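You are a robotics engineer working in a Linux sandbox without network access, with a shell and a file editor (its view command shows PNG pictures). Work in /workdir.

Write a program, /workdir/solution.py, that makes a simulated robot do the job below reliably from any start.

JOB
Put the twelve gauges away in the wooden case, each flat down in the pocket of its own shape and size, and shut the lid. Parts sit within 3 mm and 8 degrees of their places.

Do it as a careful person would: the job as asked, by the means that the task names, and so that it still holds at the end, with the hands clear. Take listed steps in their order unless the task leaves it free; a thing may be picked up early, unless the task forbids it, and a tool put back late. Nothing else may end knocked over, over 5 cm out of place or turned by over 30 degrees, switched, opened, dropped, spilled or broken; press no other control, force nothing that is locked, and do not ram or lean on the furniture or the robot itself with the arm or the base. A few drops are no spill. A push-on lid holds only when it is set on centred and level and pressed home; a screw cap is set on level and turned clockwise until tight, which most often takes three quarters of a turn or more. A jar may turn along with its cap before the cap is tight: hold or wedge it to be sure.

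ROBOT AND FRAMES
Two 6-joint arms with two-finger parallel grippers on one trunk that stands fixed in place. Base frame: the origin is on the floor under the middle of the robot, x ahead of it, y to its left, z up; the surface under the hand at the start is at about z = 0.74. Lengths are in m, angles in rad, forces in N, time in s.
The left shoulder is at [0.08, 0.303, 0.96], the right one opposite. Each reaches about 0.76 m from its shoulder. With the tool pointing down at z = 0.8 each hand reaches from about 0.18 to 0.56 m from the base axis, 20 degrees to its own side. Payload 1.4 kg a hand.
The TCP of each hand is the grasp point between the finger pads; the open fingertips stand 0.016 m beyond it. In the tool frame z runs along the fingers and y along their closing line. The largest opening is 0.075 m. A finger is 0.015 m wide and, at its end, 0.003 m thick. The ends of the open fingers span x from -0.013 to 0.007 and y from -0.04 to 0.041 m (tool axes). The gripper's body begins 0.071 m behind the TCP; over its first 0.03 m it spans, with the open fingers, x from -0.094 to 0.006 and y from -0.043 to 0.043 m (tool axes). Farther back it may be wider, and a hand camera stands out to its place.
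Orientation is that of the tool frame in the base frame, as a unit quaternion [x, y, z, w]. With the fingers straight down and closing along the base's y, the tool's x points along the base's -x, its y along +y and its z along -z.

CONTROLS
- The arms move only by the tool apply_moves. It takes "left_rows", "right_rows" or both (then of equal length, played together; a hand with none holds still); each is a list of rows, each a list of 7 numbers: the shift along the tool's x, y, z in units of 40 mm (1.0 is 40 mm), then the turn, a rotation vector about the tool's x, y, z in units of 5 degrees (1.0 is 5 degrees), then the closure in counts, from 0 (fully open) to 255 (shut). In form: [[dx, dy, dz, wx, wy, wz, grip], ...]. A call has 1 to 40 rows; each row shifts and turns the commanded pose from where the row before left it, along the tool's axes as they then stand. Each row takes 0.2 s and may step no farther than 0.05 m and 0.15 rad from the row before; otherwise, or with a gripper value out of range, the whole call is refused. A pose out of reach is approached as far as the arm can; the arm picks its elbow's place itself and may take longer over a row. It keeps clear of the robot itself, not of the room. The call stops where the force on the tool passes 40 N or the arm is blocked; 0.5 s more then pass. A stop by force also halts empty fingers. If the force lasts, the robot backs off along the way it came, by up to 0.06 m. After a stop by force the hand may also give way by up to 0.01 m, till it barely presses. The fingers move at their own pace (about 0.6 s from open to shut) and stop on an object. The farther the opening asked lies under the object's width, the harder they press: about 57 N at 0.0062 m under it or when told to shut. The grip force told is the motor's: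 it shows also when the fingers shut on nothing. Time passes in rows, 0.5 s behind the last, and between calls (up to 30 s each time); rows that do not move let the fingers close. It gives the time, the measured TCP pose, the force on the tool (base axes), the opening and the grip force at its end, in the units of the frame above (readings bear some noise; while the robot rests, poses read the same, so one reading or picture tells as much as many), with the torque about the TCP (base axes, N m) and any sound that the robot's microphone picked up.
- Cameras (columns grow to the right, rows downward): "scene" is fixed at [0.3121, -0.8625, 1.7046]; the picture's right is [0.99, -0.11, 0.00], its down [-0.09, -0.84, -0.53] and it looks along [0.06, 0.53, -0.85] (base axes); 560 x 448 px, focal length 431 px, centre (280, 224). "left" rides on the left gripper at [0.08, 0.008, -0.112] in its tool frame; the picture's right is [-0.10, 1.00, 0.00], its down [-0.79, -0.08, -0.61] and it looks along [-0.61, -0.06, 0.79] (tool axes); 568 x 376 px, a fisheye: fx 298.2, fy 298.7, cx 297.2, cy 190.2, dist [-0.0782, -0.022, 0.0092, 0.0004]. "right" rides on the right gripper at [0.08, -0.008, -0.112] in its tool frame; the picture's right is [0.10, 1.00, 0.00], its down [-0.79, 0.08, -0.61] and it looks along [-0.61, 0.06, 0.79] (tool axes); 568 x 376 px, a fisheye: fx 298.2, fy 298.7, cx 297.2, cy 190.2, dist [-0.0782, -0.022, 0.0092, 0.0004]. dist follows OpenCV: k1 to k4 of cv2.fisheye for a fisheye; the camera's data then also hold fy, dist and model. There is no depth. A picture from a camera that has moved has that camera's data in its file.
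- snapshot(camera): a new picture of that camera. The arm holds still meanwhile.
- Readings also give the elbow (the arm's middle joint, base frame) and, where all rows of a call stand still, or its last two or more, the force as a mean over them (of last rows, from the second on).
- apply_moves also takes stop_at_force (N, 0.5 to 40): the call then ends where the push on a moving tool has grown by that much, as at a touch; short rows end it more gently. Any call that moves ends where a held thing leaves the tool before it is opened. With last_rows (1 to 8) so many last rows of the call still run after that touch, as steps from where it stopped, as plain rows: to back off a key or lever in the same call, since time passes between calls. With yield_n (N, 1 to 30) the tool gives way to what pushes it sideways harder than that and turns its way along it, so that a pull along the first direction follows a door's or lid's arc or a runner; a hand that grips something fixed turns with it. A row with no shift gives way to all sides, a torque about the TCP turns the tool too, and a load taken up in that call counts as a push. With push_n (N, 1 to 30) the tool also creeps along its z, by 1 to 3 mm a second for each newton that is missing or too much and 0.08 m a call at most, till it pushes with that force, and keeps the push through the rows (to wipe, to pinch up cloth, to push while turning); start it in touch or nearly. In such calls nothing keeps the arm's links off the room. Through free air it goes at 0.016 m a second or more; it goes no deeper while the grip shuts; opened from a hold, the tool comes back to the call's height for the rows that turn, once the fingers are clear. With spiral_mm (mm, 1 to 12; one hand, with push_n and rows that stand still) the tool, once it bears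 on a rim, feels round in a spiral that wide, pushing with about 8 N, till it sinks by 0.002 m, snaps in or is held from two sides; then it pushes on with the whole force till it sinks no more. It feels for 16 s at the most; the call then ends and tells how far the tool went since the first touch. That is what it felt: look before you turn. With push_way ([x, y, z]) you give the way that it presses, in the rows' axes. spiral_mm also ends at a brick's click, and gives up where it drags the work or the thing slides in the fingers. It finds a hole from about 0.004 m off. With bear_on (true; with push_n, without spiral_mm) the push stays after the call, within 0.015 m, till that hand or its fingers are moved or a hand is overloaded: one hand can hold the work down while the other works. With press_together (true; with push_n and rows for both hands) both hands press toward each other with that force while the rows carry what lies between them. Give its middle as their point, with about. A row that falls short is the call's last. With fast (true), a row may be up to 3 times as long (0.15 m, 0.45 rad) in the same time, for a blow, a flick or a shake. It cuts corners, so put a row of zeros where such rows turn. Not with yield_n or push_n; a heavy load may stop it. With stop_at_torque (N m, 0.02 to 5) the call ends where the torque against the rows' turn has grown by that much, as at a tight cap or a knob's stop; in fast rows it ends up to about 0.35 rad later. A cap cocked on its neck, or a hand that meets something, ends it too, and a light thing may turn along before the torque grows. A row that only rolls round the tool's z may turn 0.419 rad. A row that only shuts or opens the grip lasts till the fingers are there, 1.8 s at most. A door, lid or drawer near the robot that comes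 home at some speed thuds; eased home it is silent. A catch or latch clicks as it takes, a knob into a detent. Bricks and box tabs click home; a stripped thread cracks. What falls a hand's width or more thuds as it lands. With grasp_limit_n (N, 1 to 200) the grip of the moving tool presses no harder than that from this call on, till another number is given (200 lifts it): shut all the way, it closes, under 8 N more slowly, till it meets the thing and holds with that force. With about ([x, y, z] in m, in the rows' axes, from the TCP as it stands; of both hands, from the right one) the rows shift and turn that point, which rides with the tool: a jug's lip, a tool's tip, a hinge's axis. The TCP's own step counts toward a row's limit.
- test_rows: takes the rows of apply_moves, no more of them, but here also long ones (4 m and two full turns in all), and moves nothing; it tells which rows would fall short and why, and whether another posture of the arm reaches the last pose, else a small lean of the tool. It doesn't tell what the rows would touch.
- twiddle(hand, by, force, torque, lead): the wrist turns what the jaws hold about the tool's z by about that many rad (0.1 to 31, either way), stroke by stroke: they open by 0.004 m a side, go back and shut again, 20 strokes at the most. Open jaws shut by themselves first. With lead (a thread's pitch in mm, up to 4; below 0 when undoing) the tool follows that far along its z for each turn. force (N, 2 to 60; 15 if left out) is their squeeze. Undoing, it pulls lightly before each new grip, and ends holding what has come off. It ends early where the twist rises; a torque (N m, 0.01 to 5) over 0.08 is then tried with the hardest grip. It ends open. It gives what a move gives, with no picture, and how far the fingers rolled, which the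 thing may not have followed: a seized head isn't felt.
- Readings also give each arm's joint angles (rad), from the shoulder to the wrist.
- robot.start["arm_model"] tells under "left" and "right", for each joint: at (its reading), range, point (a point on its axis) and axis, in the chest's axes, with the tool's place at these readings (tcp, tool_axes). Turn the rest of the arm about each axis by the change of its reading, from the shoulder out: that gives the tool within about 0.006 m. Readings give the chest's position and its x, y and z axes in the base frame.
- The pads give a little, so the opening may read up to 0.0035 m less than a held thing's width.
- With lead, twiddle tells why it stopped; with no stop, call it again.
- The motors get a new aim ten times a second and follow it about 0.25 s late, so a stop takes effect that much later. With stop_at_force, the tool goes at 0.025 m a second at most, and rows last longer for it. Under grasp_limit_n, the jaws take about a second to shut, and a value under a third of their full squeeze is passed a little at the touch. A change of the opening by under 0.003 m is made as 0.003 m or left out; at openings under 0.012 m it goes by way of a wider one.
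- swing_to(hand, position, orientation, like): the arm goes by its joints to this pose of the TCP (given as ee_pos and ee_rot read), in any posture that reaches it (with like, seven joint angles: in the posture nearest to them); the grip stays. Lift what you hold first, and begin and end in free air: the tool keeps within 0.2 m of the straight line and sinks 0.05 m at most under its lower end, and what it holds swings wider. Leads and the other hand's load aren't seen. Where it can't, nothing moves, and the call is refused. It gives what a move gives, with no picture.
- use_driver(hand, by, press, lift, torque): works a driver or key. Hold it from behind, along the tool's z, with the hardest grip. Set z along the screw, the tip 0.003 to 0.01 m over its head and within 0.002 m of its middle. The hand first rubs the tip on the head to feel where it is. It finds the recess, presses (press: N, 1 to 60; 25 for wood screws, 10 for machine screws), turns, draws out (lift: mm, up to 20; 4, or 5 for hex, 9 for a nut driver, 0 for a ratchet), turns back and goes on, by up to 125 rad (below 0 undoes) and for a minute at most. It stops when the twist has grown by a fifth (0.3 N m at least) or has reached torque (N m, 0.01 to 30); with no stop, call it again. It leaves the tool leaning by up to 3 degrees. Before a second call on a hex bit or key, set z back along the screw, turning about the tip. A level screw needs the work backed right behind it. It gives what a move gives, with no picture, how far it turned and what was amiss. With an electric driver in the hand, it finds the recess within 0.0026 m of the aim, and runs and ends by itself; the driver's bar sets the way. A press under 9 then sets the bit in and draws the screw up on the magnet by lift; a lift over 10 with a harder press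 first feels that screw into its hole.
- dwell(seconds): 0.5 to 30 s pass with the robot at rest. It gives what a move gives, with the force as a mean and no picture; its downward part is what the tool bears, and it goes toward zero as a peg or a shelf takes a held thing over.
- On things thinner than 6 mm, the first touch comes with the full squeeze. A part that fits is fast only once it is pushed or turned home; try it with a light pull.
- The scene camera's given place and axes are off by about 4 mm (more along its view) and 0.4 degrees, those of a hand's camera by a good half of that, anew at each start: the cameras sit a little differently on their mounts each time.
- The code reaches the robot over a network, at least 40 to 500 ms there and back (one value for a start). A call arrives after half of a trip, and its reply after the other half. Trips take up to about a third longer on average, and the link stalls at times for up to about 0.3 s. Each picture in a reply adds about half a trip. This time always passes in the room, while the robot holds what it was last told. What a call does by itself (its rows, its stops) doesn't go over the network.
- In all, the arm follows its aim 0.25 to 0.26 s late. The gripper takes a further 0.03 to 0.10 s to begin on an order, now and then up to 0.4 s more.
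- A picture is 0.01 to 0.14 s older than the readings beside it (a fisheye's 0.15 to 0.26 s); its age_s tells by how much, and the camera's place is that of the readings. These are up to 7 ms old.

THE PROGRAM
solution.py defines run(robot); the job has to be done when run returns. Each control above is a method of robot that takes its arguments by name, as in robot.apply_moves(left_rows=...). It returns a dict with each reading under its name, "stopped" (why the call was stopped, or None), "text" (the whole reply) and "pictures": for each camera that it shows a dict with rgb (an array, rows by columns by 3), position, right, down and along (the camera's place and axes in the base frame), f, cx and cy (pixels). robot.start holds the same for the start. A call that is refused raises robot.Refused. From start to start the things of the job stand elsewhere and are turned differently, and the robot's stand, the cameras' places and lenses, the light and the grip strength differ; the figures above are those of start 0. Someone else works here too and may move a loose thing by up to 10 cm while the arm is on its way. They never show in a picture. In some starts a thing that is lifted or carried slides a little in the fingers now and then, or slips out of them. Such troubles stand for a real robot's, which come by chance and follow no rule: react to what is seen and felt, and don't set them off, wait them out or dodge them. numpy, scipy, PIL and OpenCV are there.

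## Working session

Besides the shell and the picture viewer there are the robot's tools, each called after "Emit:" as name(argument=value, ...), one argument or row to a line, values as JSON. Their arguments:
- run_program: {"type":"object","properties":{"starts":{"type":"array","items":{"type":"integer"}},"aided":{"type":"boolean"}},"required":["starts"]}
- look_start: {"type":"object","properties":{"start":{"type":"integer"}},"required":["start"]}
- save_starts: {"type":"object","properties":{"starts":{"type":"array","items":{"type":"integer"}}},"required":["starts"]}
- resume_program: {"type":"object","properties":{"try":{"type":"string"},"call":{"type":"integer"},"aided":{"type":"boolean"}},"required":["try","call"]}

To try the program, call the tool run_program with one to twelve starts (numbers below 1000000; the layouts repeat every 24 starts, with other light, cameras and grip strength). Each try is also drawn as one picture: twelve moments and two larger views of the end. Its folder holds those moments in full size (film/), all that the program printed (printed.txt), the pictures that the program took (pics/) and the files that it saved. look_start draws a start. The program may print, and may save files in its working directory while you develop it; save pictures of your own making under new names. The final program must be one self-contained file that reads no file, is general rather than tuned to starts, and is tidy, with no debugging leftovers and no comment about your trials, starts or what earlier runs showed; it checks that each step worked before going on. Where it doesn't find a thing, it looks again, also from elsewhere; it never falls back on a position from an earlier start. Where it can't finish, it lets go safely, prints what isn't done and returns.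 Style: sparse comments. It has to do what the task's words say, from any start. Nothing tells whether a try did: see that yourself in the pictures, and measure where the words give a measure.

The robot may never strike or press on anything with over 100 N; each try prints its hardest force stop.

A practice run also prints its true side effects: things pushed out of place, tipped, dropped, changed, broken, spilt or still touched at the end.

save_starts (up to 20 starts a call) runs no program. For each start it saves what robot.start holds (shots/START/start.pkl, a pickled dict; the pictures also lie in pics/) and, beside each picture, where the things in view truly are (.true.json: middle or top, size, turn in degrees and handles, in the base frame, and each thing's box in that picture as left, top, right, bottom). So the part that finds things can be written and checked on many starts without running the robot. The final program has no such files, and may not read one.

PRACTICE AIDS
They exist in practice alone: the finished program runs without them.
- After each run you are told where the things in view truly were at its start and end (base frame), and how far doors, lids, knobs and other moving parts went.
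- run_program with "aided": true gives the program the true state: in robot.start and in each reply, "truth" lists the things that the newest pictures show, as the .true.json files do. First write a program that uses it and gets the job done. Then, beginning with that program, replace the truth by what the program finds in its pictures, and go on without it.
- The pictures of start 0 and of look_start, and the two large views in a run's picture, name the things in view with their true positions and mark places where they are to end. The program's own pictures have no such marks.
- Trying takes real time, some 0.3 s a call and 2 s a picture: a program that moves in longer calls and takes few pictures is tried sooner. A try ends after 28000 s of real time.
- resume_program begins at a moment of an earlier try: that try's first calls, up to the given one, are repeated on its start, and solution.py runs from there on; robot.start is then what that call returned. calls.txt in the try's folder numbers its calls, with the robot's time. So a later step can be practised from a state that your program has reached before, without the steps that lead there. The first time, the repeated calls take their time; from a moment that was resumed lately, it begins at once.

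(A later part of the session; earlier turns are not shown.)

```bash
cd /workdir && cat src/g_handling.py; cat ed.py; cat final.py; cat dev/r1.py
```

```text
# ---------------------------------------------------------------- handling gauges

UP = np.array([0.0, 0.0, 1.0])
GRASP_TOLERANCE = np.array([0.003, 0.003, 0.002, 0.03, 0.04, 0.04])


@functools.cache
def grasps(gauge):
    """Tool poses in the gauge's frame, their widths and their risks; those of a column are alike by symmetry."""
    count, sphere = {1: 2, 2: 4}.get(gauge.turns, gauge.turns), gauge.shape == "ball"
    # Tilt and bank in degrees; millimetres by which the grasp is shallower than usual, and off the middle.
    if sphere:
        styles = [grid(np.arange(-36, 57, 4), (-25, 0, 25), 0, 0), grid((-12, 12), 0, 4, 0),
                  grid(np.arange(48, 61, 2), (-12, 0, 12), (3, 7), 0)]
    else:
        styles = [grid(np.arange(-36, 57, 4), 0, 0, 0), grid((44, 48, 52, 54, 56), 0, 4, 0),
                  grid((-40, -36, -30), 0, 2, 0 if gauge.bore else (7, 14))]
    yaws, (tilt, bank, short, off) = np.radians(np.c_[:count] * 360 / count + 30 * (count == 6)), np.hstack(styles)
    lifts = np.where(sphere, gauge.radius, 0.0215 - short / 1000 * np.cos(np.radians(tilt)))
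    tools = (flat(gauge.balance, 0, 0, yaws) @ shift(off / 1000, 0, lifts)
             @ aim(0, np.radians(tilt), np.radians(bank)) @ up(-short / 1000))
    widths = np.ptp(np.c_[-np.sin(yaws), np.cos(yaws)] @ gauge.outline.T, axis=1, keepdims=True).round(4)
    widths, risks = np.broadcast_arrays(widths, short / 4 + off / 7)
    shape = (-1, 1) if sphere else (gauge.turns, -1)
    return tools.reshape(*shape, 4, 4), widths.reshape(shape), risks.reshape(shape)


def toppled_grasps(gauge, pose):
    """The frame about whose y a toppled gauge is to be turned; then tool poses and width along and across that axis."""
    axes = np.vstack([np.eye(3), -np.eye(3)])
    top = axes[np.argmax(axes @ pose[2, :3])]
    level = [axis for axis in axes if not axis @ top and not (axis[0] and gauge.turns == 1)]
    pivot = max(level, key=lambda axis: np.cross(top, axis) @ [0.3, 0, 1])
    frame = shift(gauge.balance, 0, gauge.height / 2)
    frame[:3, :3] = np.c_[np.cross(pivot, top), pivot, top]
    holds = aim(*grid([0, np.pi], np.radians(np.arange(-36, 57, 4))))
    sizes = np.ptp(gauge_hull(gauge) @ frame[:3, :3], axis=0)
    return frame, *[(frame @ holds, sizes[1]), (frame @ rot(2, np.pi / 2) @ holds, sizes[0])][:len(level) // 2]


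def pose_costs(arm, tools, before, solids, opening):
    """How awkward each tool pose is to take, coming from a pose before it; infinite where it cannot be done."""
    q, earlier = inverse(arm.side, tools), inverse(arm.side, before)
    possible = arm.reaches(q) & arm.reaches(earlier, 0.03)
    costs, opening = np.full(possible.shape, np.inf), np.broadcast_to(np.minimum(opening, WIDE), possible.shape)
    for width in np.unique(opening[possible]):
        some, space = possible & (opening == width), Space(arm, solids, width)
        gap = np.minimum(space.clearance(q[some]), space.clearance(earlier[some]) + 0.004)
        costs[some] = np.where(gap > 0, 4 * np.exp(-gap.clip(0) / 0.003), np.inf)
    low, high = arm.limits
    strain = np.exp(-np.minimum(q - low, high - q).clip(0) / 0.08).sum(-1)
    return costs + strain + 0.3 * q[..., 4] ** 2 + 0.1 * q[..., 5] ** 2


def grasp_costs(arm, gauge, pose, solids, spare=0.018, thinning=1):
    tools, widths, risks = (array[::thinning if gauge.bore else 1] for array in grasps(gauge))
    tools = pose @ tools
    costs = risks + pose_costs(arm, tools, up(0.02) @ tools, solids, widths + spare)
    return costs + (lean_of(tools @ rot(1, -0.1)) / (0.65 if gauge.shape == "ball" else 0.52)) ** 2


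def pocket_costs(arm, gauge, case, solids, thinning=1):
    body = Solid(up(-0.006 * (gauge.shape == "ball")) @ case, CASE_BOX)
    return grasp_costs(arm, gauge, case @ gauge.seat, [body] + solids[1:], 0.009, thinning)


def laid(gauge, poses):
    """The poses, moved up or down till the gauge just touches the table."""
    return up(TABLE - carry(poses, gauge_hull(gauge))[..., 2].min(-1)) @ poses


def clamped(gauge, in_hand, grasp):
    """Where shut jaws leave a gauge: in their middle, square to the pads."""
    middle = up(gauge.height / 2)
    centred = in_hand @ middle
    centred[1, 3] = 0
    centred[:3, :3] = cv2.Rodrigues(np.cross((in_hand @ grasp)[:3, 1], [0, 1, 0]))[0] @ in_hand[:3, :3]
    return centred @ inv(middle)


def plausible(heights, low, high):
    return 1 / (1 + ((heights - heights.clip(low, high)) / 0.001) ** 2) ** 2


class Hands:
    def __init__(self, scene):
        self.scene, self.belief, self.arms = scene, scene.belief, list(scene.arms.values())
        self.arm, self.kind = self.arms[0], None

    def other(self, arm):
        return self.arms[arm is self.arms[0]]

    def space(self, arm, but=()):
        held = self.scene.held
        load = load_balls(held, self.belief.value["gauge"]) if held and arm is self.arm else None
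        return Space(arm, self.scene.solids(but), arm.asked_opening or arm.opening, load, self.other(arm).q)

    def park(self, *arms):
        for arm in arms or (self.arm, self.other(self.arm)):
            if np.abs(arm.q - PARKED[arm.side]).max() > 0.1:
                arm.travel(self.space(arm), PARKED[arm.side])

    def go(self, arm, pose, pace=1.0):
        self.park(self.other(arm))
        self.arm = arm
        arm.travel(self.space(arm), arm.solve(pose), pace)

    def viewpoints(self, arm, spots):
        """Poses to look from, how well each shows the spots, and how much it shows of the case."""
        swing, out, height, tilt, turn = grid(np.arange(-1.2, 1.1, 0.3), [0.22, 0.32, 0.42, 0.52, 0.62], [0.9, 1.04],
                                              [-0.2, 0.15, 0.5, 0.85], [-1.5, 0, 1.5])
        q = inverse(arm.side, flat(*shoulder(arm.side)[:2], 0, arm.side * swing) @ shift(out, 0, height)
                    @ aim(0, tilt) @ rot(2, turn))
        q = q[arm.reaches(q, -0.03)]
        q = q[self.space(arm).headroom(q) > MARGIN + 0.003]
        picture, case, lid = self.scene.open_view[arm.name], self.scene.case_hulls(), self.scene.lid_hulls()
        pockets = carry(self.scene.case, np.array([gauge.seat[:3, 3] for gauge in GAUGES]))[:, :2]
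        for pose in forward(arm.side, RANDOM.permutation(q)[:90]):
            picture.pose = pose @ self.belief.value[arm.camera]
            inside = (inv(self.belief.pose("lid")) @ picture.pose)[2, 3] < 0.03
            yield (arm, pose, view_quality(picture, picture.without(case), spots),
                   view_quality(picture, picture.without(lid), pockets).mean() * (1 if inside else 0.3))

    def look_from(self, arm, pose, opening=WIDE):
        arm.asked_opening = opening
        self.go(arm, pose)
        picture = self.scene.look(arm.name)
        self.scene.survey(picture)
        return picture

    def look_at(self, spot):
        """A picture of a spot from above, taken from another side each time."""
        yaw, tilt, back = grid(np.arange(-6, 7) * 0.4, np.arange(-2, 4) * 0.25, [0.1, 0.14, 0.2])
        tools = shift(*spot[:2], self.scene.level(spot)) @ aim(yaw, tilt) @ shift(0.02, 0, -back)
        costs = np.array([pose_costs(arm, tools, up(-0.02) @ tools, self.scene.solids(), WIDE) + (arm is not self.arm)
                          for arm in self.arms]) + 4 * tilt ** 2 + 15 * back + RANDOM.uniform(0, 4, len(tools))
        if costs.min() == np.inf:
            return self.scene.look("scene")
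        side, index = np.unravel_index(costs.argmin(), costs.shape)
        return self.look_from(self.arms[side], tools[index])

    def find_lost(self, gauge, spots):
        scene = self.scene
        for spot in spots:
            pose = scene.seek(self.look_at(spot), gauge, spot)
            log('== seek', gauge.name, pose is not None and (pose[2, 2].round(2), true_offset(gauge, inv(scene.case) @ shift(*gauge.middle(pose)) @ up(-gauge.height / 2))))
            if pose is not None:
                scene.adopt(gauge, pose)
                return

    def search(self):
        """Look for missing gauges where they were lost, all over the table, and on the case."""
        scene = self.scene
        for gauge, place in list(scene.lost.items()):
            self.find_lost(gauge, [place] * 2)
        self.search_table()
        for gauge in scene.lost.keys() - scene.certain:
            hunches = [scene.lying[gauge][:3, 3]] if gauge in scene.lying else []
            self.find_lost(gauge, [*hunches, *carry(scene.case, np.outer([-0.1, 0, 0.1], [1, 0, 0]))])

    def search_table(self):
        """Look at the parts of the table not yet seen well, the most telling view first."""
        scene = self.scene

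        def settled():
            return scene.certain.issuperset(scene.unseated)

        if settled() and all(scene.calibrated(view) for view in scene.open_view.values()):
            return
        self.park()
        scene.survey(scene.look("scene"))
        cells = np.zeros(scene.covered.shape, bool)
        cells[::3, ::3] = True
        cells &= (inset(scene.table, FLOOR) > 0.02) & (norm(np.abs(FLOOR) - shoulder(1)[:2]) < 0.74)
        views = [view for arm in self.arms for view in self.viewpoints(arm, FLOOR[cells])]
        for arm in self.arms:
            for view in sorted((view for view in views if view[0] is arm), key=lambda view: -view[3])[:3]:
                if not scene.calibrated(scene.open_view[arm.name]):
                    self.look_from(*view[:2])
        for _ in range(12):
            gains = [np.maximum(quality.clip(0, 0.7) - scene.covered[cells], 0).sum() * min(1, 0.6 + of_case)
                     * (1 if arm is self.arm else 0.6) for arm, _, quality, of_case in views]
            if settled() or max(gains, default=0) < 8:
                return
            self.look_from(*views.pop(np.argmax(gains))[:2])

    def way_out(self, arm, tool, distance, but=()):
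        """The shift by which the tool best leaves a pose, or comes to it."""
        back = -tool[:3, 2]
        ways = np.array([UP, back + UP, back, back - 0.35 * UP, [1, 0, 0.6]])
        ways = distance * unit(ways - np.outer(ways @ tool[:3, 1], tool[:3, 1]))
        q = inverse(arm.side, shift(*ways.T) @ tool)
        gaps = Space(arm, self.scene.solids(but), arm.asked_opening or arm.opening).clearance(q)
        ease = arm.reaches(q, 0.03) + 0.03 * np.minimum(q[:, 2], 0.7)
        return ways[np.argmax(np.minimum(gaps, 0.012) + ease - 0.0005 * np.arange(len(ways)))]

    def close_in(self, arm, target, away, observe, tolerance=GRASP_TOLERANCE):
        """Bring the open hand to a target that each new picture pins down better."""
        goal = target()
        for attempt in range(4):
            if norm((arm.pose - arm.aimed)[:3, 3]) > 0.02:
                raise Trouble("something holds the hand up")
            arm.approach(goal, unit(away) * (0.014 if attempt else 0.03), pace=0.07)
            observe(self.scene.look(arm.name))
            miss = to_vector(inv(arm.pose) @ target())
            log('  miss', miss * 1e3)
            if np.all(np.abs(miss) < tolerance):
                return
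            goal = arm.aimed @ from_vector(miss * min(0.85, 0.008 / norm(miss[:3])))
        if np.any(np.abs(miss) > 2 * tolerance):
            raise Trouble("the hand does not get to its place")

    def pick(self, arm, gauge, kind):
        row = np.argmin(grasp_costs(arm, gauge, self.scene.lying[gauge], self.scene.solids([gauge]))[:, kind])
        self.take(arm, gauge, *(array[row, kind] for array in grasps(gauge)[:2]))
        self.kind = kind

    def take(self, arm, gauge, grasp, width):
        scene, belief, planned, self.kind = self.scene, self.belief, self.scene.lying[gauge], None
        arm.asked_opening = narrow = min(WIDE, width + 0.02)
        away = self.way_out(arm, planned @ grasp, 0.03 + gauge.height / 2, [gauge])
        above = shift(*away) @ planned @ grasp
        roomy = Space(arm, scene.solids([gauge]), WIDE).clearance(arm.solve(above[None]))[0] > 0.014
        picture = self.look_from(arm, above, WIDE if roomy else narrow)
        found = scene.lying.get(gauge)
        if found is None or norm((found - planned)[:3, 3]) > 0.015:
            scene.distrust(planned[:3, 3], 0.15)
            raise Trouble(f"the {gauge.name} is not where it was")
        turn = wrap(yaw_of(found) - yaw_of(planned), 2 * np.pi / gauge.turns) * (not gauge.round)
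        if abs(turn) > 0.2:
            raise Trouble(f"the {gauge.name} is turned another way")
        found = shift(*(found - planned)[:3, 3]) @ planned @ rot(2, turn)
        belief.put("gauge", found, scene.leeway(gauge, found))
        if not scene.track_gauge(picture, gauge):
            scene.lose(gauge, gauge.middle(found))
            raise Trouble(f"the {gauge.name} is not to be seen")
        arm.asked_opening = narrow
        self.close_in(arm, lambda: belief.pose("gauge") @ grasp, away, lambda view: scene.track_gauge(view, gauge))
        arm.jaws(0)
        log('  grip', (arm.opening - width) * 1e3)
        if not -0.0036 < arm.opening - width < 0.002:
            scene.lose(gauge, gauge.middle(found))
            raise Trouble(f"the grip on the {gauge.name} is not its width")
        spread = [0.001, 0.001, 0.0012] + [0.015 * (gauge.shape != "ball")] * 2 + [0.012 * (not gauge.round)]
        belief.put("gauge", clamped(gauge, inv(arm.pose) @ belief.pose("gauge"), grasp), spread, arm.name)
        scene.held = gauge
        scene.forget(gauge, found[:3, 3])
        arm.exert(gauge.weight * UP)
        arm.follow(arm.solve([up(0.008) @ arm.pose, shift(*away) @ arm.pose]), 0.3)
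        self.check_grip()

    def check_grip(self):
        if self.arm.opening < 0.015:
            raise Trouble(f"the {self.scene.held.name} has slipped out")

    def look_at_load(self):
        self.check_grip()
        return self.scene.look(self.arm.name)

    def carry_to(self, pose, costs, height):
        """Take the held gauge over a place; gives that place, turned to suit the hand."""
        gauge, in_hand = self.scene.held, self.belief.value["gauge"]
        planned = grasps(gauge)[0][np.argmin(costs[:, self.kind]), self.kind]
        if gauge.shape == "ball":
            in_hand = shift(*((in_hand - inv(planned)) @ up(gauge.radius))[:3, 3]) @ inv(planned)
            self.belief.put("gauge", in_hand, [0.0015] * 3 + [0] * 3, self.arm.name)
        turn = yaw_of(planned @ in_hand)
        pose = pose @ rot(2, turn - wrap(turn, 2 * np.pi / gauge.turns))
        self.go(self.arm, self.holding(pose, height), 0.35 if gauge.shape == "ball" else 0.7)
        return pose

    def holding(self, pose, height=0.0):
        """The tool pose that has the held gauge at some height over a place."""
        return up(height) @ pose @ inv(self.belief.value["gauge"])

    def lower(self, goal, beyond=0.0):
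        self.arm.approach(goal, 0.012 * UP, beyond)

    def let_go(self):
        arm, gauge = self.arm, self.scene.held
        self.scene.held = None
        arm.exert()
        arm.slide(arm.pose, 0.1)
        arm.jaws(arm.opening + 0.009)
        arm.slide(shift(*self.way_out(arm, arm.pose, 0.028 + gauge.height / 2, [gauge])) @ arm.pose, 0.25)

    def set_down(self, spot):
        scene, arm, gauge = self.scene, self.arm, self.scene.held
        spot = self.carry_to(spot, grasp_costs(arm, gauge, spot, scene.solids(), 0.009), 0.022)
        scene.survey(self.look_at_load())
        if min(solid.distance((spot @ up(0.01))[:3, 3]) for solid in scene.solids()) < gauge.radius + 0.004:
            raise Trouble("the place on the table is taken")
        self.lower(self.holding(spot), 0.004)
        self.look_at_load()
        log('  set down', to_vector(inv(spot) @ self.belief.pose("gauge")) * 1e3, (arm.pose - arm.aimed)[2, 3] * 1e3)
        if self.belief.pose("gauge")[2, 3] > TABLE + 0.001:
            arm.slide(up(-0.006) @ arm.aimed, 0.05)
        reached = self.belief.pose("gauge")
        scene.remember(gauge, flat(*reached[:2, 3], TABLE, yaw_of(reached)))
        self.let_go()

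    def landing_costs(self, arm, gauge, landings, holds, width):
        tools = landings[:, None] @ holds
        return pose_costs(arm, tools, up(0.02) @ tools, self.scene.solids([gauge]), width + 0.009)

    def lay_down(self, landing):
        """Leave the held gauge on the table in any attitude; it will have to be looked for."""
        gauge = self.scene.held
        self.go(self.arm, self.holding(landing, 0.022), 0.7)
        self.look_at_load()
        self.lower(self.holding(landing), 0.002)
        self.let_go()
        self.scene.lose(gauge, gauge.middle(landing))

    def unload(self, spots):
        gauge, pose = self.scene.held, self.belief.pose("gauge")
        landings = laid(gauge, spots @ shift(*-gauge.middle(pose)) @ pose)
        costs = self.landing_costs(self.arm, gauge, landings, inv(pose) @ self.arm.pose, self.arm.opening)
        self.lay_down(landings[costs.argmin()])

    def turn_over(self, gauge, spots):
        """Give a toppled gauge most of a quarter turn toward its foot, or else bring it where that can be done."""
        pose = self.scene.lying[gauge]
        frame, *pinches = toppled_grasps(gauge, pose)
        turned, carried = (laid(gauge, spots @ rot(1, turn) @ inv(frame)) for turn in (1.2, 0))

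        def costs_at(poses, pinch):
            return np.array([self.landing_costs(arm, gauge, poses, pinch[0], pinch[1] + 0.009) for arm in self.arms])

        turning = costs_at(turned, pinches[0])
        carrying = [costs_at(carried, pinch) for pinch in pinches]
        onward = (carrying[0] + turning.min(1, keepdims=True)).min((0, 2), keepdims=True).clip(0, 20) + 8
        options = [(turning, turned, pinches[0])]
        options += [(costs + onward, carried, pinch) for costs, pinch in zip(carrying, pinches)]
        options = [(costs + costs_at(pose[None], pinch), landings, *pinch) for costs, landings, pinch in options]
        costs, landings, holds, width = min(options, key=lambda option: option[0].min())
        if costs.min() == np.inf:
            raise Trouble(f"the {gauge.name} cannot be turned over")
        side, landing, hold = np.unravel_index(costs.argmin(), costs.shape)
        log('== turn over', gauge.name, pose[2, :3], landings is turned, hold, costs.min())
        self.take(self.arms[side], gauge, holds[hold], width)
        self.lay_down(landings[landing])

    def insert(self):
        scene, arm, gauge = self.scene, self.arm, self.scene.held
        costs = pocket_costs(arm, gauge, scene.case, scene.solids())
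        seat = inv(scene.case) @ self.carry_to(scene.case @ gauge.seat, costs, gauge.depth + 0.02)
        self.look_at_load()
        for _ in range(2):
            self.lower(self.holding(scene.case @ seat, gauge.depth + 0.006))
            self.look_at_load()
            log('  rehearsal', to_vector(inv(scene.case @ seat @ up(gauge.depth + 0.006)) @ self.belief.pose("gauge")) * 1e3)
            if self.seek_pocket(seat):
                scene.seated.add(gauge)
                self.let_go()
                place = (scene.case @ seat)[:3, 3]
                if (scene.sits_in_pocket(scene.look(arm.name), gauge)
                        or scene.sits_in_pocket(self.look_at(place), gauge)):
                    return
                scene.lose(gauge, place)
                break
        raise Trouble(f"the {gauge.name} does not go into its pocket")

    def press_down(self, floor):
        """Push the held gauge down for as long as it gives way; returns how far the command has gone."""
        height, pushed = np.inf, 0.0
        while pushed < 0.025 and floor < self.belief.pose("gauge")[2, 3] < height - 0.0008:
            height, pushed = self.belief.pose("gauge")[2, 3], pushed + 0.009
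            self.arm.push_on(up(-0.009))
            log('    pushed', (self.belief.pose("gauge")[2, 3] - np.array([height, floor])) * 1e3)
        return pushed

    def seek_pocket(self, seat):
        """Lower the held gauge till it sinks in. Each landing on the edge tells how far off it has been judged."""
        scene, arm, gauge = self.scene, self.arm, self.scene.held
        sight = unit(self.belief.relative(arm.camera, "gauge")[0][:3, 3])
        errors = 0.002 * RANDOM.standard_t(3, (500, 1)) * sight + 0.0005 * RANDOM.standard_t(3, (500, 3))
        odds, sphere = np.ones(len(errors)), gauge.shape == "ball"
        goal = arm.aimed @ inv(arm.pose) @ self.holding(scene.case @ seat, gauge.depth)
        for attempt in range(5):
            self.lower(goal, 0.005)
            touched = self.belief.pose("gauge")
            pushed = 0.005 + self.press_down(RIM + seat[2, 3] + (0.005 if sphere else 0.001))
            skid = (self.belief.pose("gauge") - touched)[:3, 3]
            self.check_grip()
            scene.track_case(scene.snap(arm.name))
            place = scene.case @ seat
            miss = to_vector(inv(place) @ self.belief.pose("gauge"))
            landed = miss[:3] - errors
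            propped = carry(arm.pose, FINGERTIP)[:, 2].min() < RIM + INSERT + 0.002
            fits = np.where(norm(landed[:, :2]) < 1.3 * PLAY, 0.8, 0.05)
            sunk = odds * fits * plausible(landed[:, 2], 0, 0.005 if propped else 0.002)
            odds = sunk + odds * (1 - fits) * plausible(landed[:, 2], gauge.depth - 0.002, gauge.depth)
            log('  down', attempt, miss * 1e3, true_offset(gauge, seat), propped, '%.2f' % (sunk.sum() / odds.sum()), skid @ place[:3, :2] * 1e3)
            rolls_in = sphere and norm(miss[:3] / [0.005, 0.005, 0.012]) < 1
            if rolls_in or sunk.sum() > (0.8 - 0.12 * attempt) * odds.sum():
                return True
            likeliest = errors[np.argmax((norm(errors[:, None, :2] - errors[:, :2]) < PLAY) @ odds)]
            miss[:3] -= likeliest + 0.8 * skid @ place[:3, :3]
            goal = place @ from_vector(-miss * [0.8, 0.8, 0, 0.3, 0.3, 0.7]) @ inv(place) @ up(pushed) @ arm.aimed
        return False

    def back_off(self):
        """Open the hand and take it clear of whatever it is near."""
        arm = self.arm
        arm.exert()
        arm.hold_here()
        if arm.opening > arm.asked_opening + 0.004:
            arm.jaws(arm.opening + 0.014)
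        if self.space(arm).headroom(arm.q[None])[0] < 0.011:
            arm.slide(shift(*self.way_out(arm, arm.pose, 0.035)) @ arm.pose)
import glob
def rep(old,new,count=1):
    hits=[f for f in sorted(glob.glob('/workdir/src/*.py')) if old in open(f).read()]
    n=sum(open(f).read().count(old) for f in hits)
    if n==0 or (count and n!=count): print('!! %d matches:'%n,old[:70]);return
    for f in hits: s=open(f).read();open(f,'w').write(s.replace(old,new))
def cut(a,b,new):
    """replace from a up to (not including) b; b None = end of file"""
    hits=[f for f in sorted(glob.glob('/workdir/src/*.py')) if a in open(f).read()]
    if len(hits)!=1: print('!! %d files:'%len(hits),a[:70]);return
    s=open(hits[0]).read();i=s.index(a);j=len(s) if b is None else s.index(b,i+1);open(hits[0],'w').write(s[:i]+new+s[j:])
"""writes the clean solution.py"""
import re,ast,build
s=build.text()
s=re.sub(r'(?m)^ +log\(.*\)\n','',s.replace("""                    except MISHAPS as trouble:
                        log('TROUBLE', where(trouble))
""","""                    except MISHAPS:
                        continue
""").replace("""            except MISHAPS as trouble:
                log(""","""            except MISHAPS:
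                log("""))
for a,b in (('*how, cost))','*how))'),('kind, spot, cost = min(','kind, spot = min(')):
    assert s.count(a)==1;s=s.replace(a,b)
print('unused',build.check(s));tree=ast.parse(s)
attrs={n.attr for n in ast.walk(tree) if isinstance(n,ast.Attribute) and isinstance(n.ctx,ast.Load)}
for c in ast.walk(tree):
    if isinstance(c,ast.ClassDef):
        for f in c.body:
            if isinstance(f,ast.FunctionDef) and f.name not in attrs and not f.name.startswith('__'): print('unused method',c.name,f.name)
    if isinstance(c,ast.Attribute) and isinstance(c.ctx,ast.Store) and c.attr not in attrs: print('unused attr',c.attr)
    if isinstance(c,ast.FunctionDef):
        st={n.id for n in ast.walk(c) if isinstance(n,ast.Name) and isinstance(n.ctx,ast.Store)}|{a.arg for a in c.args.args};ld={n.id for n in ast.walk(c) if isinstance(n,ast.Name) and isinstance(n.ctx,ast.Load)}
        if st-ld-{'_','self'}: print('unused local',c.name,st-ld-{'_','self'})
L=s.split('\n');print(len(L),'lines; long:',[(i+1,len(l)) for i,l in enumerate(L) if len(l)>120])
open('solution.py','w').write(s)
ab=lambda g:''.join(w[0] for w in g.name.split())
def true_offset(g,seat):
    return true_pose(g) is not None and 'gauge case' in _LOG[3].truth and to_vector(inv(true_case()@seat)@true_pose(g))[:3]*1e3
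def report(S):
    for g in S.unseated+[REST]:
        Q=true_pose(g)
        if g not in S.lying: out.append('-'+ab(g));continue
        if Q is None: continue
        Q=S.case@inv(true_case())@Q;d=norm((Q-S.lying[g])[:3,3])*1e3;y=0 if g.round else abs(np.degrees(wrap(yaw_of(Q)-yaw_of(S.lying[g]),2*np.pi/g.turns)))
        if d>12 or y>10: out.append('!%s %.0fmm %.0fdeg'%(ab(g),d,y))
    return ' '.join(out)
_run=run;_J=[];_ji=Job.__init__
def _jinit(s,r): _ji(s,r);_J.append(s)
Job.__init__=_jinit
def run(robot):
    try: _run(Spy(robot))
    except Exception: log('CRASH',_tb.format_exc());print('CRASH',len(_J[0].scene.seated))
    J=_J[0];log('== end',len(J.scene.seated),np.degrees(J.scene.lid_angle),report(J.scene))
```

```bash
cd /workdir && ls runs | tail -14 && cat lg.py && python3 lg.py 019_start91 '==|TROUBLE' | cut -c1-170 | head -70
```

```text
mock_10
mock_11
mock_12
mock_13
mock_14
mock_15
mock_16
mock_17
mock_18
mock_19
mock_20
mock_21
mock_22
mock_23
"""lg.py run [pattern] : the main lines of logs"""
import sys,glob,re
pat=sys.argv[2] if len(sys.argv)>2 else '==|TROUBLE|CRASH|STOPPED|REFUSED|TEXT|Error|File "'
for f in sorted(glob.glob(f'/workdir/runs/{sys.argv[1]}*/log.txt')):
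    print('#',f.split('/')[-2])
    for l in open(f):
        if re.search(pat,l): print(re.sub(r' +',' ',l.rstrip())[:190])
# 019_start91
 68.9 == prepare [-0. 0. 0.] cpu 21 mem 158/2360 extra 2
 68.9 == lid right [111.5 45.6] 0.05 [ 0. -223.5 14. ]
 114.0 == large ring gauge right tilt -8 cost 9.1 [360. -40.] cpu 33 mem 160/2312 extra 2
 161.7 == lid right [ 46.5 112. ] 0.05 [ 0. -223.5 14. ]
 200.2 == long gauge block left tilt -8 cost 11.7 [360. 200.] cpu 45 mem 128/2435 extra 1
 249.1 == long gauge block right tilt 44 cost 9.1 None cpu 47 mem 138/2362 extra 1 !hg 5mm 10deg
 275.1 TROUBLE stopped in row 9 (right hand): the held thing left the tool; the comma @<lambda>>stow>transfer>insert>carry_to>go>travel>send
 286.5 == seek long gauge block (np.float64(1.0), array([2.1, 0.1, 0. ]))
 286.5 == long gauge block left tilt 0 cost 13.1 [440. 240.] cpu 52 mem 130/2351 extra 2 !hg 5mm 10deg !sms 69mm 0deg
 311.9 TROUBLE stopped in row 7 (left hand): the held thing left the tool; the comman @<lambda>>stow>transfer>pick>take>follow>send
 321.4 == seek long gauge block (np.float64(1.0), array([ 3.1, -0.8, 0. ]))
 321.4 == medium gauge block right tilt 40 cost 8.2 None cpu 55 mem 193/2347 extra 1 !hg 5mm 10deg
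 389.7 == short gauge block right tilt 36 cost 7.6 None cpu 58 mem 193/2196 extra 1 !hg 5mm 10deg
 438.4 == vee block right tilt 44 cost 9.4 None cpu 62 mem 193/2096 extra 1 !hg 14mm 10deg !mms 12mm 0deg
 443.0 TROUBLE stopped in row 3 (right hand): the force on the tool passed its limit @<lambda>>stow>transfer>pick>take>look_from>go>travel>send
 445.8 == vee block right tilt 44 cost 10.9 None cpu 63 mem 193/2172 extra 1 !hg 14mm 10deg !mms 12mm 0deg
 503.5 == large ring gauge right tilt 28 cost 6.1 None cpu 68 mem 193/2098 extra 1 !hg 2mm 10deg
 549.0 == medium ring gauge right tilt 24 cost 5.4 None cpu 71 mem 193/2089 extra 1
 612.1 == small ring gauge right tilt -24 cost 3.1 None cpu 74 mem 193/2121 extra 1
 765.7 == hexagon gauge right tilt -20 cost 3.0 None cpu 77 mem 193/2050 extra 1
 778.0 TROUBLE the hexagon gauge is turned another way @<lambda>>stow>transfer>pick>take
 779.1 == hexagon gauge right tilt -20 cost 3.9 None cpu 78 mem 193/2037 extra 1
 855.3 == angle gauge right tilt -16 cost 2.5 None cpu 80 mem 198/2113 extra 1
 886.2 TROUBLE stopped in row 7 (right hand): the held thing left the tool; the comma @<lambda>>stow>transfer>pick>take>follow>send
 898.0 == seek angle gauge (np.float64(-0.0), array([-0. , 2.9, -0. ]))
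 898.0 == turn over angle gauge [ 0. 1. -0.] True 25 1.177209506068746
 955.0 == seek angle gauge (np.float64(0.0), array([ 2.1, -2.1, 0. ]))
 955.0 == turn over angle gauge [1. 0. 0.] True 17 1.179241395500111
1011.7 == seek angle gauge (np.float64(1.0), array([-0.7, 1. , 0. ]))
1011.7 == small master sphere right tilt 0 cost 2.4 None cpu 96 mem 187/2282 extra 1 !mms 19mm 0deg
1069.5 == medium master sphere left tilt 0 cost 6.6 [360. 40.] cpu 101 mem 187/2511 extra 1 !mms 19mm 0deg
1128.6 == medium master sphere right tilt 0 cost 1.4 None cpu 105 mem 228/2531 extra 1 !ag 13mm 0deg
1179.5 == large master sphere right tilt 0 cost 2.5 None cpu 108 mem 210/2805 extra 1 !ag 13mm 0deg
1249.8 == angle gauge right tilt -16 cost 5.1 None cpu 110 mem 211/2804 extra 1 !ag 13mm 0deg
1301.1 == prepare [ 4.9 38.3 -195.6] cpu 113 mem 222/2831 extra 1
1301.1 TROUBLE the case cannot be slid any nearer to its goal @prepare>stroke>plan
1302.5 == prepare [ 4.9 38.3 -195.6] cpu 114 mem 222/2830 extra 1
1302.5 TROUBLE the case cannot be slid any nearer to its goal @prepare>stroke>plan
1303.6 == prepare [ 4.9 38.3 -195.6] cpu 114 mem 222/2830 extra 1
1303.6 TROUBLE the case cannot be slid any nearer to its goal @prepare>stroke>plan
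1304.7 == prepare [ 4.9 38.3 -195.6] cpu 114 mem 222/2830 extra 1
1304.7 TROUBLE the case cannot be slid any nearer to its goal @prepare>stroke>plan
1305.8 == prepare [ 4.9 38.3 -195.6] cpu 115 mem 222/2838 extra 1
1305.8 TROUBLE the case cannot be slid any nearer to its goal @prepare>stroke>plan
1306.9 == prepare [ 4.9 38.3 -195.6] cpu 115 mem 222/2824 extra 1
1306.9 TROUBLE the case cannot be slid any nearer to its goal @prepare>stroke>plan
1308.0 == prepare [ 4.9 38.3 -195.6] cpu 116 mem 222/2824 extra 1
1308.0 TROUBLE the case cannot be slid any nearer to its goal @prepare>stroke>plan
1309.4 == prepare [ 4.9 38.3 -195.6] cpu 116 mem 222/2825 extra 1
1309.4 TROUBLE the case cannot be slid any nearer to its goal @prepare>stroke>plan
1310.5 == prepare [ 4.9 38.3 -195.6] cpu 116 mem 222/2821 extra 1
1310.5 TROUBLE the case cannot be slid any nearer to its goal @prepare>stroke>plan
1311.6 == prepare [ 4.9 38.3 -195.6] cpu 117 mem 222/2820 extra 1
1311.6 TROUBLE the case cannot be slid any nearer to its goal @prepare>stroke>plan
1312.8 == prepare [ 4.9 38.3 -195.6] cpu 117 mem 222/2826 extra 1
1312.8 TROUBLE the case cannot be slid any nearer to its goal @prepare>stroke>plan
1313.9 == prepare [ 4.9 38.3 -195.6] cpu 118 mem 222/2825 extra 1
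1313.9 TROUBLE the case cannot be slid any nearer to its goal @prepare>stroke>plan
1315.0 == prepare [ 4.9 38.3 -195.6] cpu 118 mem 222/2808 extra 1
1315.0 TROUBLE the case cannot be slid any nearer to its goal @prepare>stroke>plan
1316.3 == prepare [ 4.9 38.3 -195.6] cpu 118 mem 222/2825 extra 1
1316.3 TROUBLE the case cannot be slid any nearer to its goal @prepare>stroke>plan
1317.4 == prepare [ 4.9 38.3 -195.6] cpu 119 mem 222/2825 extra 1
1317.4 TROUBLE the case cannot be slid any nearer to its goal @prepare>stroke>plan
1318.6 == prepare [ 4.9 38.3 -195.6] cpu 119 mem 222/2825 extra 1
1318.6 TROUBLE the case cannot be slid any nearer to its goal @prepare>stroke>plan
1318.6 == end 11 111.28765444033567 cpu 119 mem 222/2825 extra 1
```

```bash
cd /workdir && cat src/d_vision2.py; cat dev/hook.py
```

```text
# ---------------------------------------------------------------- recognising gauges

BEARINGS, BORDER = 8, 200
FINISHES = ("black", "brass", "white", "steel")


def edge_maps(picture):
    """Strength of thin edges, evidence for an edge across each of some bearings, and the edges' own bearings."""
    smooth = cv2.GaussianBlur(picture.rgb, (0, 0), 0.8)
    vivid = 2.5 * smooth - 1.5 * smooth.mean(2, keepdims=True)
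    gx, gy = cv2.Sobel(vivid, -1, 1, 0), cv2.Sobel(vivid, -1, 0, 1)
    xx, xy, yy = (np.einsum("ijc,ijc->ij", a, b) for a, b in ((gx, gx), (gx, gy), (gy, gy)))
    bearing = np.arctan2(2 * xy, xx - yy) / 2
    size = 0.15 * np.sqrt(np.hypot(xx - yy, 2 * xy))
    here, across = np.dstack(np.indices(size.shape, np.float32)[::-1]), np.dstack([np.cos(bearing), np.sin(bearing)])
    near, far = ([sample(size, here + s * across) for s in (d, -d)] for d in (1, 3))
    strength = (size - np.minimum(*far)) * (size >= np.maximum(*near)) / (3 + 0.05 * smooth.max(2))
    maps = [np.clip((strength - 0.45) / 0.7, 0, 1)
            * np.clip(2 - np.abs(wrap(bearing - k * np.pi / BEARINGS, np.pi)) / 0.28, 0, 1) for k in range(BEARINGS)]
    return strength, np.array([np.minimum(3.3 * cv2.GaussianBlur(m, (0, 0), 1.1), 1) for m in maps]), bearing


def finish_maps(picture):
    """Evidence for each finish, from the colour beside that of the table nearby."""
    smooth = cv2.blur(picture.rgb, (3, 3))
    bare = is_table(smooth) & (cv2.dilate((picture.edges[0] > 0.9).astype(np.uint8), disc(5)) == 0)
    bare = bare.astype(np.float32)[..., None]
    nearby = (cv2.blur(smooth * bare, (61, 61)) + 0.01 * TABLE_COLOUR) / (cv2.blur(bare, (61, 61))[..., None] + 0.01)
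    colour = smooth / nearby
    light, warm = colour.mean(2), (colour[..., 0] - colour[..., 2]) / (colour[..., 0] + 0.1)
    distinct = np.maximum(np.maximum(np.abs(light - 0.97) / 0.15, np.abs(warm) / 0.06) - 1, -0.5)
    return np.clip([np.minimum((0.52 - light) / 0.15, (0.4 - warm) / 0.1),
                    np.maximum((warm - 0.31) / 0.12, np.minimum((light - 1.3) / 0.1, 0)),
                    np.min([(light - 0.72) / 0.15, (warm - 0.05) / 0.05, (0.38 - warm) / 0.1], 0),
                    np.min([(light - 0.3) / 0.1, (0.36 - warm) / 0.08, distinct], 0)], -1, 1)


def felt_map(picture):
    """Evidence for bare felt; what is duller may be its reflection in a gauge."""
    smooth = cv2.blur(picture.rgb, (3, 3))
    felt = is_felt(smooth)
    return felt * (0.3 + (smooth[..., 0] > 0.8 * np.median(np.r_[smooth[felt, 0], 0])))


def gauge_evidence(picture, mask, finishes):
    evidence = (np.concatenate([picture.edges[1] - 0.45, finishes]) * mask).astype(np.float32)
    return np.pad(evidence, ((0, 0), (BORDER, BORDER), (BORDER, BORDER)))


def silhouette(picture, gauge, pose):
    outline = cv2.convexHull(picture.pixels(carry(pose, gauge_hull(gauge))).round().astype(np.int32))
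    return cv2.fillConvexPoly(np.zeros_like(picture.clear), outline, 1) > 0


@dataclass
class Match:
    gauge: Gauge
    pose: np.ndarray
    score: float
    share: float


def match_gauge(picture, evidence, gauge, pose, reach):
    """The best place for a gauge, as it is turned, within `reach` pixels of a pose."""
    stride = 1 + (reach > 6) + (reach > 40)
    windows = np.lib.stride_tricks.sliding_window_view(evidence, (2 * reach + 1,) * 2, (1, 2))[..., ::stride, ::stride]
    middle, T = gauge.middle(pose), inv(picture.pose) @ pose
    centre, edges = picture.pixels(middle[None])[0], gauge_edges(gauge, inv(T)[:3, 3])
    tails, heads = picture.project(carry(T, edges[:, :3] + np.multiply.outer([-1, 1], edges[:, 3:6])))
    bearings = np.round(np.arctan2(*(heads - tails).T * [[1], [-1]]) * BEARINGS / np.pi).astype(int) % BEARINGS
    lengths = edges[:, 9] * norm(heads - tails) * norm(T[:3, 3]) / picture.focal[0]
    rim, pixels = np.flatnonzero(edges[:, 9] == 1), (heads + tails) / 2
    inward = 0.82 if gauge.bore else np.resize([0.8, 0.45], len(rim))[:, None]
    pixels = np.vstack([pixels, centre + inward * (pixels[rim] - centre)])
    layers = np.r_[bearings, np.full(len(rim), BEARINGS + FINISHES.index(gauge.finish))]
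    u, v = np.clip(np.round(pixels).astype(int) + BORDER - reach, 0, np.array(windows.shape[2:0:-1]) - 1).T
    scores = np.einsum("n,nij->ji", np.r_[lengths, 0.3 * lengths[rim]].astype(np.float32), windows[layers, v, u])
    peak = np.array(np.unravel_index(scores.argmax(), scores.shape))
    found = picture.ground(centre + stride * peak - reach, middle[2])
    return Match(gauge, shift(*(found - middle)[:2], 0) @ pose, scores.max(), scores.max() / lengths.sum())


def match_upright(picture, evidence, gauge, pose, turns, reach):
    best = max((match_gauge(picture, evidence, gauge, pose @ rot(2, turn), reach) for turn in turns), key=by_score)
    if reach > 6 and best.score > 0:
        return match_upright(picture, evidence, gauge, best.pose, [0] if gauge.round else [-0.06, 0, 0.06], 3)
    return best


def attitudes(gauge, leaning):
    """Ways in which a dropped gauge may lie, with its lowest point at height zero."""
    faces = [np.eye(4), rot(1, -np.pi / 2), rot(0, np.pi / 2), rot(0, np.pi), rot(0, -np.pi / 2)]
    count = 5 if gauge.turns == 1 else {"ball": 1, "vee": 4}.get(gauge.shape, 2)
    periods = [2 * np.pi / gauge.turns] + [np.pi * (1 + (count > 2))] * 4
    poses = np.vstack([rot(2, np.arange(0, period, 0.17)) @ face for face, period in zip(faces[:count], periods)])
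    if leaning and count > 1:
        heading, lean, yaw = RANDOM.uniform((0, 0.15, 0), (2 * np.pi, 0.8, 2 * np.pi), (40 + 240 // gauge.turns, 3)).T
        poses = np.vstack([poses, rot(2, heading) @ rot(0, lean) @ rot(2, yaw)])
    return up(-carry(poses, gauge_hull(gauge))[..., 2].min(1)) @ poses


def edge_directions(picture, pixels):
    """The main directions, on the table, of the edges through some pixels."""
    bearing = picture.edges[2][pixels[:, 1], pixels[:, 0]]
    along = picture.ground(pixels + np.c_[-np.sin(bearing), np.cos(bearing)], TABLE) - picture.ground(pixels, TABLE)
    angles = np.radians(np.arange(180))
    votes = np.exp(-(wrap(np.arctan2(along[:, 1], along[:, 0]) - angles[:, None], np.pi) / 0.1) ** 2).sum(1)
    peaks = votes * (votes >= np.roll(votes, 1)) * (votes > np.roll(votes, -1))
    return angles[np.argsort(-peaks)[:3]]


def likely_yaws(gauge, directions):
    yaws = [0.0] if gauge.round else []
    for yaw in [] if gauge.round else np.add.outer(directions, np.arange(4) * np.pi / 2).ravel():
        if np.all(np.abs(wrap(yaw - np.array(yaws), 2 * np.pi / gauge.turns)) > 0.06):
            yaws.append(yaw)
    return yaws


def on_rest(rest, point):
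    return np.all(np.abs(carry(inv(rest), point[None])[0, :2]) < REST.outline[2])


def recognise(picture, evidence, busy, wanted):
    """For each thing that stands out from the table, the gauges it may be, best first."""
    count, labels = cv2.connectedComponents(cv2.dilate(busy, disc(3)))
    rows, columns = np.nonzero(busy)
    matches = []
    for label in range(1, count):
        pixels = np.c_[columns, rows][labels[rows, columns] == label]
        centre, size, _ = cv2.minAreaRect(pixels)
        spot = picture.ground(np.array(centre), TABLE + 0.014) - [0, 0, 0.014]
        sight = picture.pose[:3, 3] - spot
        scale = picture.focal[0] / norm(sight)
        if min(size) < 0.008 * scale or not 0.018 < max(size) / scale < 0.33 or sight[2] < 0.35 * norm(sight):
            continue
        reach = int(min(max(0.02 * scale, max(size) / 2 - 0.012 * scale, 7), 130))
        directions = edge_directions(picture, pixels)
        matches += [match_upright(picture, evidence, gauge, shift(*spot), likely_yaws(gauge, directions), reach)
                    for gauge in wanted if gauge is not REST or max(size) > 0.06 * scale]
    things, shapes = [], []
    for match in sorted(matches, key=by_score, reverse=True):
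        if match.share < 0.1:
            continue
        shape = silhouette(picture, match.gauge, match.pose)
        rivals = [thing for thing, other in zip(things, shapes) if np.sum(shape & other) > 0.3 * np.sum(shape)]
        if match.gauge.shape == "ball" and match.share > 0.4 and any(thing[0].gauge is REST for thing in rivals):
            middle = match.gauge.middle(match.pose)[None]
            spot = picture.ground(picture.pixels(middle)[0], middle[0, 2] + 0.01) - [0, 0, match.gauge.radius]
            if any(on_rest(thing[0].pose, spot) for thing in rivals if thing[0].gauge is REST):
                match = match_upright(picture, evidence, match.gauge, shift(*spot), [0], 3)
            rivals = [thing for thing in rivals if thing[0].gauge is not REST]
        if rivals and norm((rivals[0][0].pose - match.pose)[:2, 3]) < 0.02:
            rivals[0].append(match)
        elif not rivals and match.share > 0.25:
            things.append([match])
            shapes.append(shape)
    return things
import pickle as _pk, copy as _copy, time as _time, traceback as _tb, os as _os
cv2.setNumThreads(1)
np.set_printoptions(linewidth=220,suppress=True,precision=1)
_LOG=[None,0.0,0,None]
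def log(*a):
    if _LOG[0] is None: _LOG[0]=open('log.txt','w')
    print('%6.1f'%_LOG[1],*a,file=_LOG[0],flush=True)
class Spy:
    def __init__(s,robot):
        s.r=robot;s.start=robot.start;s.Refused=robot.Refused;s.truth={};s.n=0;s.f=open('calls.pkl','wb');s.see(robot.start);_LOG[3]=s;_pk.dump(('start',{},robot.start),s.f)
    def see(s,r):
        for t in r.get('truth') or []: s.truth[t['name']]=t
        if 't' in r: _LOG[1]=r['t']
    def __getattr__(s,k):
        def f(**kw):
            s.n+=1
            if _LOG[1]>LIMIT[0] or len(_TR)>LIMIT[1]: raise SystemError('cut off')
            try: r=getattr(s.r,k)(**kw)
            except s.Refused as e: log('REFUSED',k,str(e)[:200]);raise
            s.see(r);s.last=r;_pk.dump((k,kw,{a:b for a,b in r.items() if a!='pictures'}),s.f);s.f.flush()
            if r.get('stopped'): log('STOPPED call',s.n,r['stopped'])
            for l in r['text'].split('\n'):
                if k!='snapshot' and l and not l.startswith(('t:','left_','right_','chest','left joints','right joints','stops so','hardest press','stopped in')): log('TEXT',l[:200])
            return r
        return f
_snap=Scene.develop
def _spysnap(self,camera,data=None):
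    data=data or self.robot.snapshot(camera=camera)['pictures'][camera]
    _LOG[2]+=1;_os.makedirs('st',exist_ok=True)
    r=self.robot;self.robot=None
    for a in self.arms.values(): a.robot=None
    _pk.dump(dict(cam=camera,data=data,truth=dict(r.truth),call=r.n,belief=vars(self.belief),arms={n:{k:v for k,v in vars(a).items() if k!='belief'} for n,a in self.arms.items()},
        lying={g.name:p for g,p in self.lying.items()},seated=[g.name for g in self.seated],held=self.held and self.held.name,table=self.table,finds=[({g.name:v for g,v in f.votes.items()},{g.name:v for g,v in f.poses.items()},f.weight,f.sharpest) for f in self.finds],tv=self.table_votes.astype(np.float16),ff=dict(self.finger_fits)),open('st/%03d.pkl'%_LOG[2],'wb'))
    self.robot=r
    for a in self.arms.values(): a.robot=r
    log('   pic',_LOG[2],camera,'call',r.n)
    return _snap(self,camera,data)
Scene.develop=_spysnap
_acc=Scene.accept
def _spyacc(self,picture,name,fit,*a):
    log('     fit',name,'%d/%d'%(fit.matched,fit.visible),fit.deviation*1e3);return _acc(self,picture,name,fit,*a)
Scene.accept=_spyacc
def true_pose(g):
    t=_LOG[3].truth.get(g.name)
    return t and flat(*t['centre'][:2],t['centre'][2]-g.height/2,np.radians(t['yaw'])*(not g.round))
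def true_case():
    c=_LOG[3].truth['gauge case'];return flat(*c['centre'][:2],RIM,np.radians(c['yaw']))
LIMIT=[2600,20];_TR=[]
def where(t):
    _TR.append(t);return str(t)[:70]+' @'+'>'.join(f.name for f in _tb.extract_tb(t.__traceback__)[1:])
```

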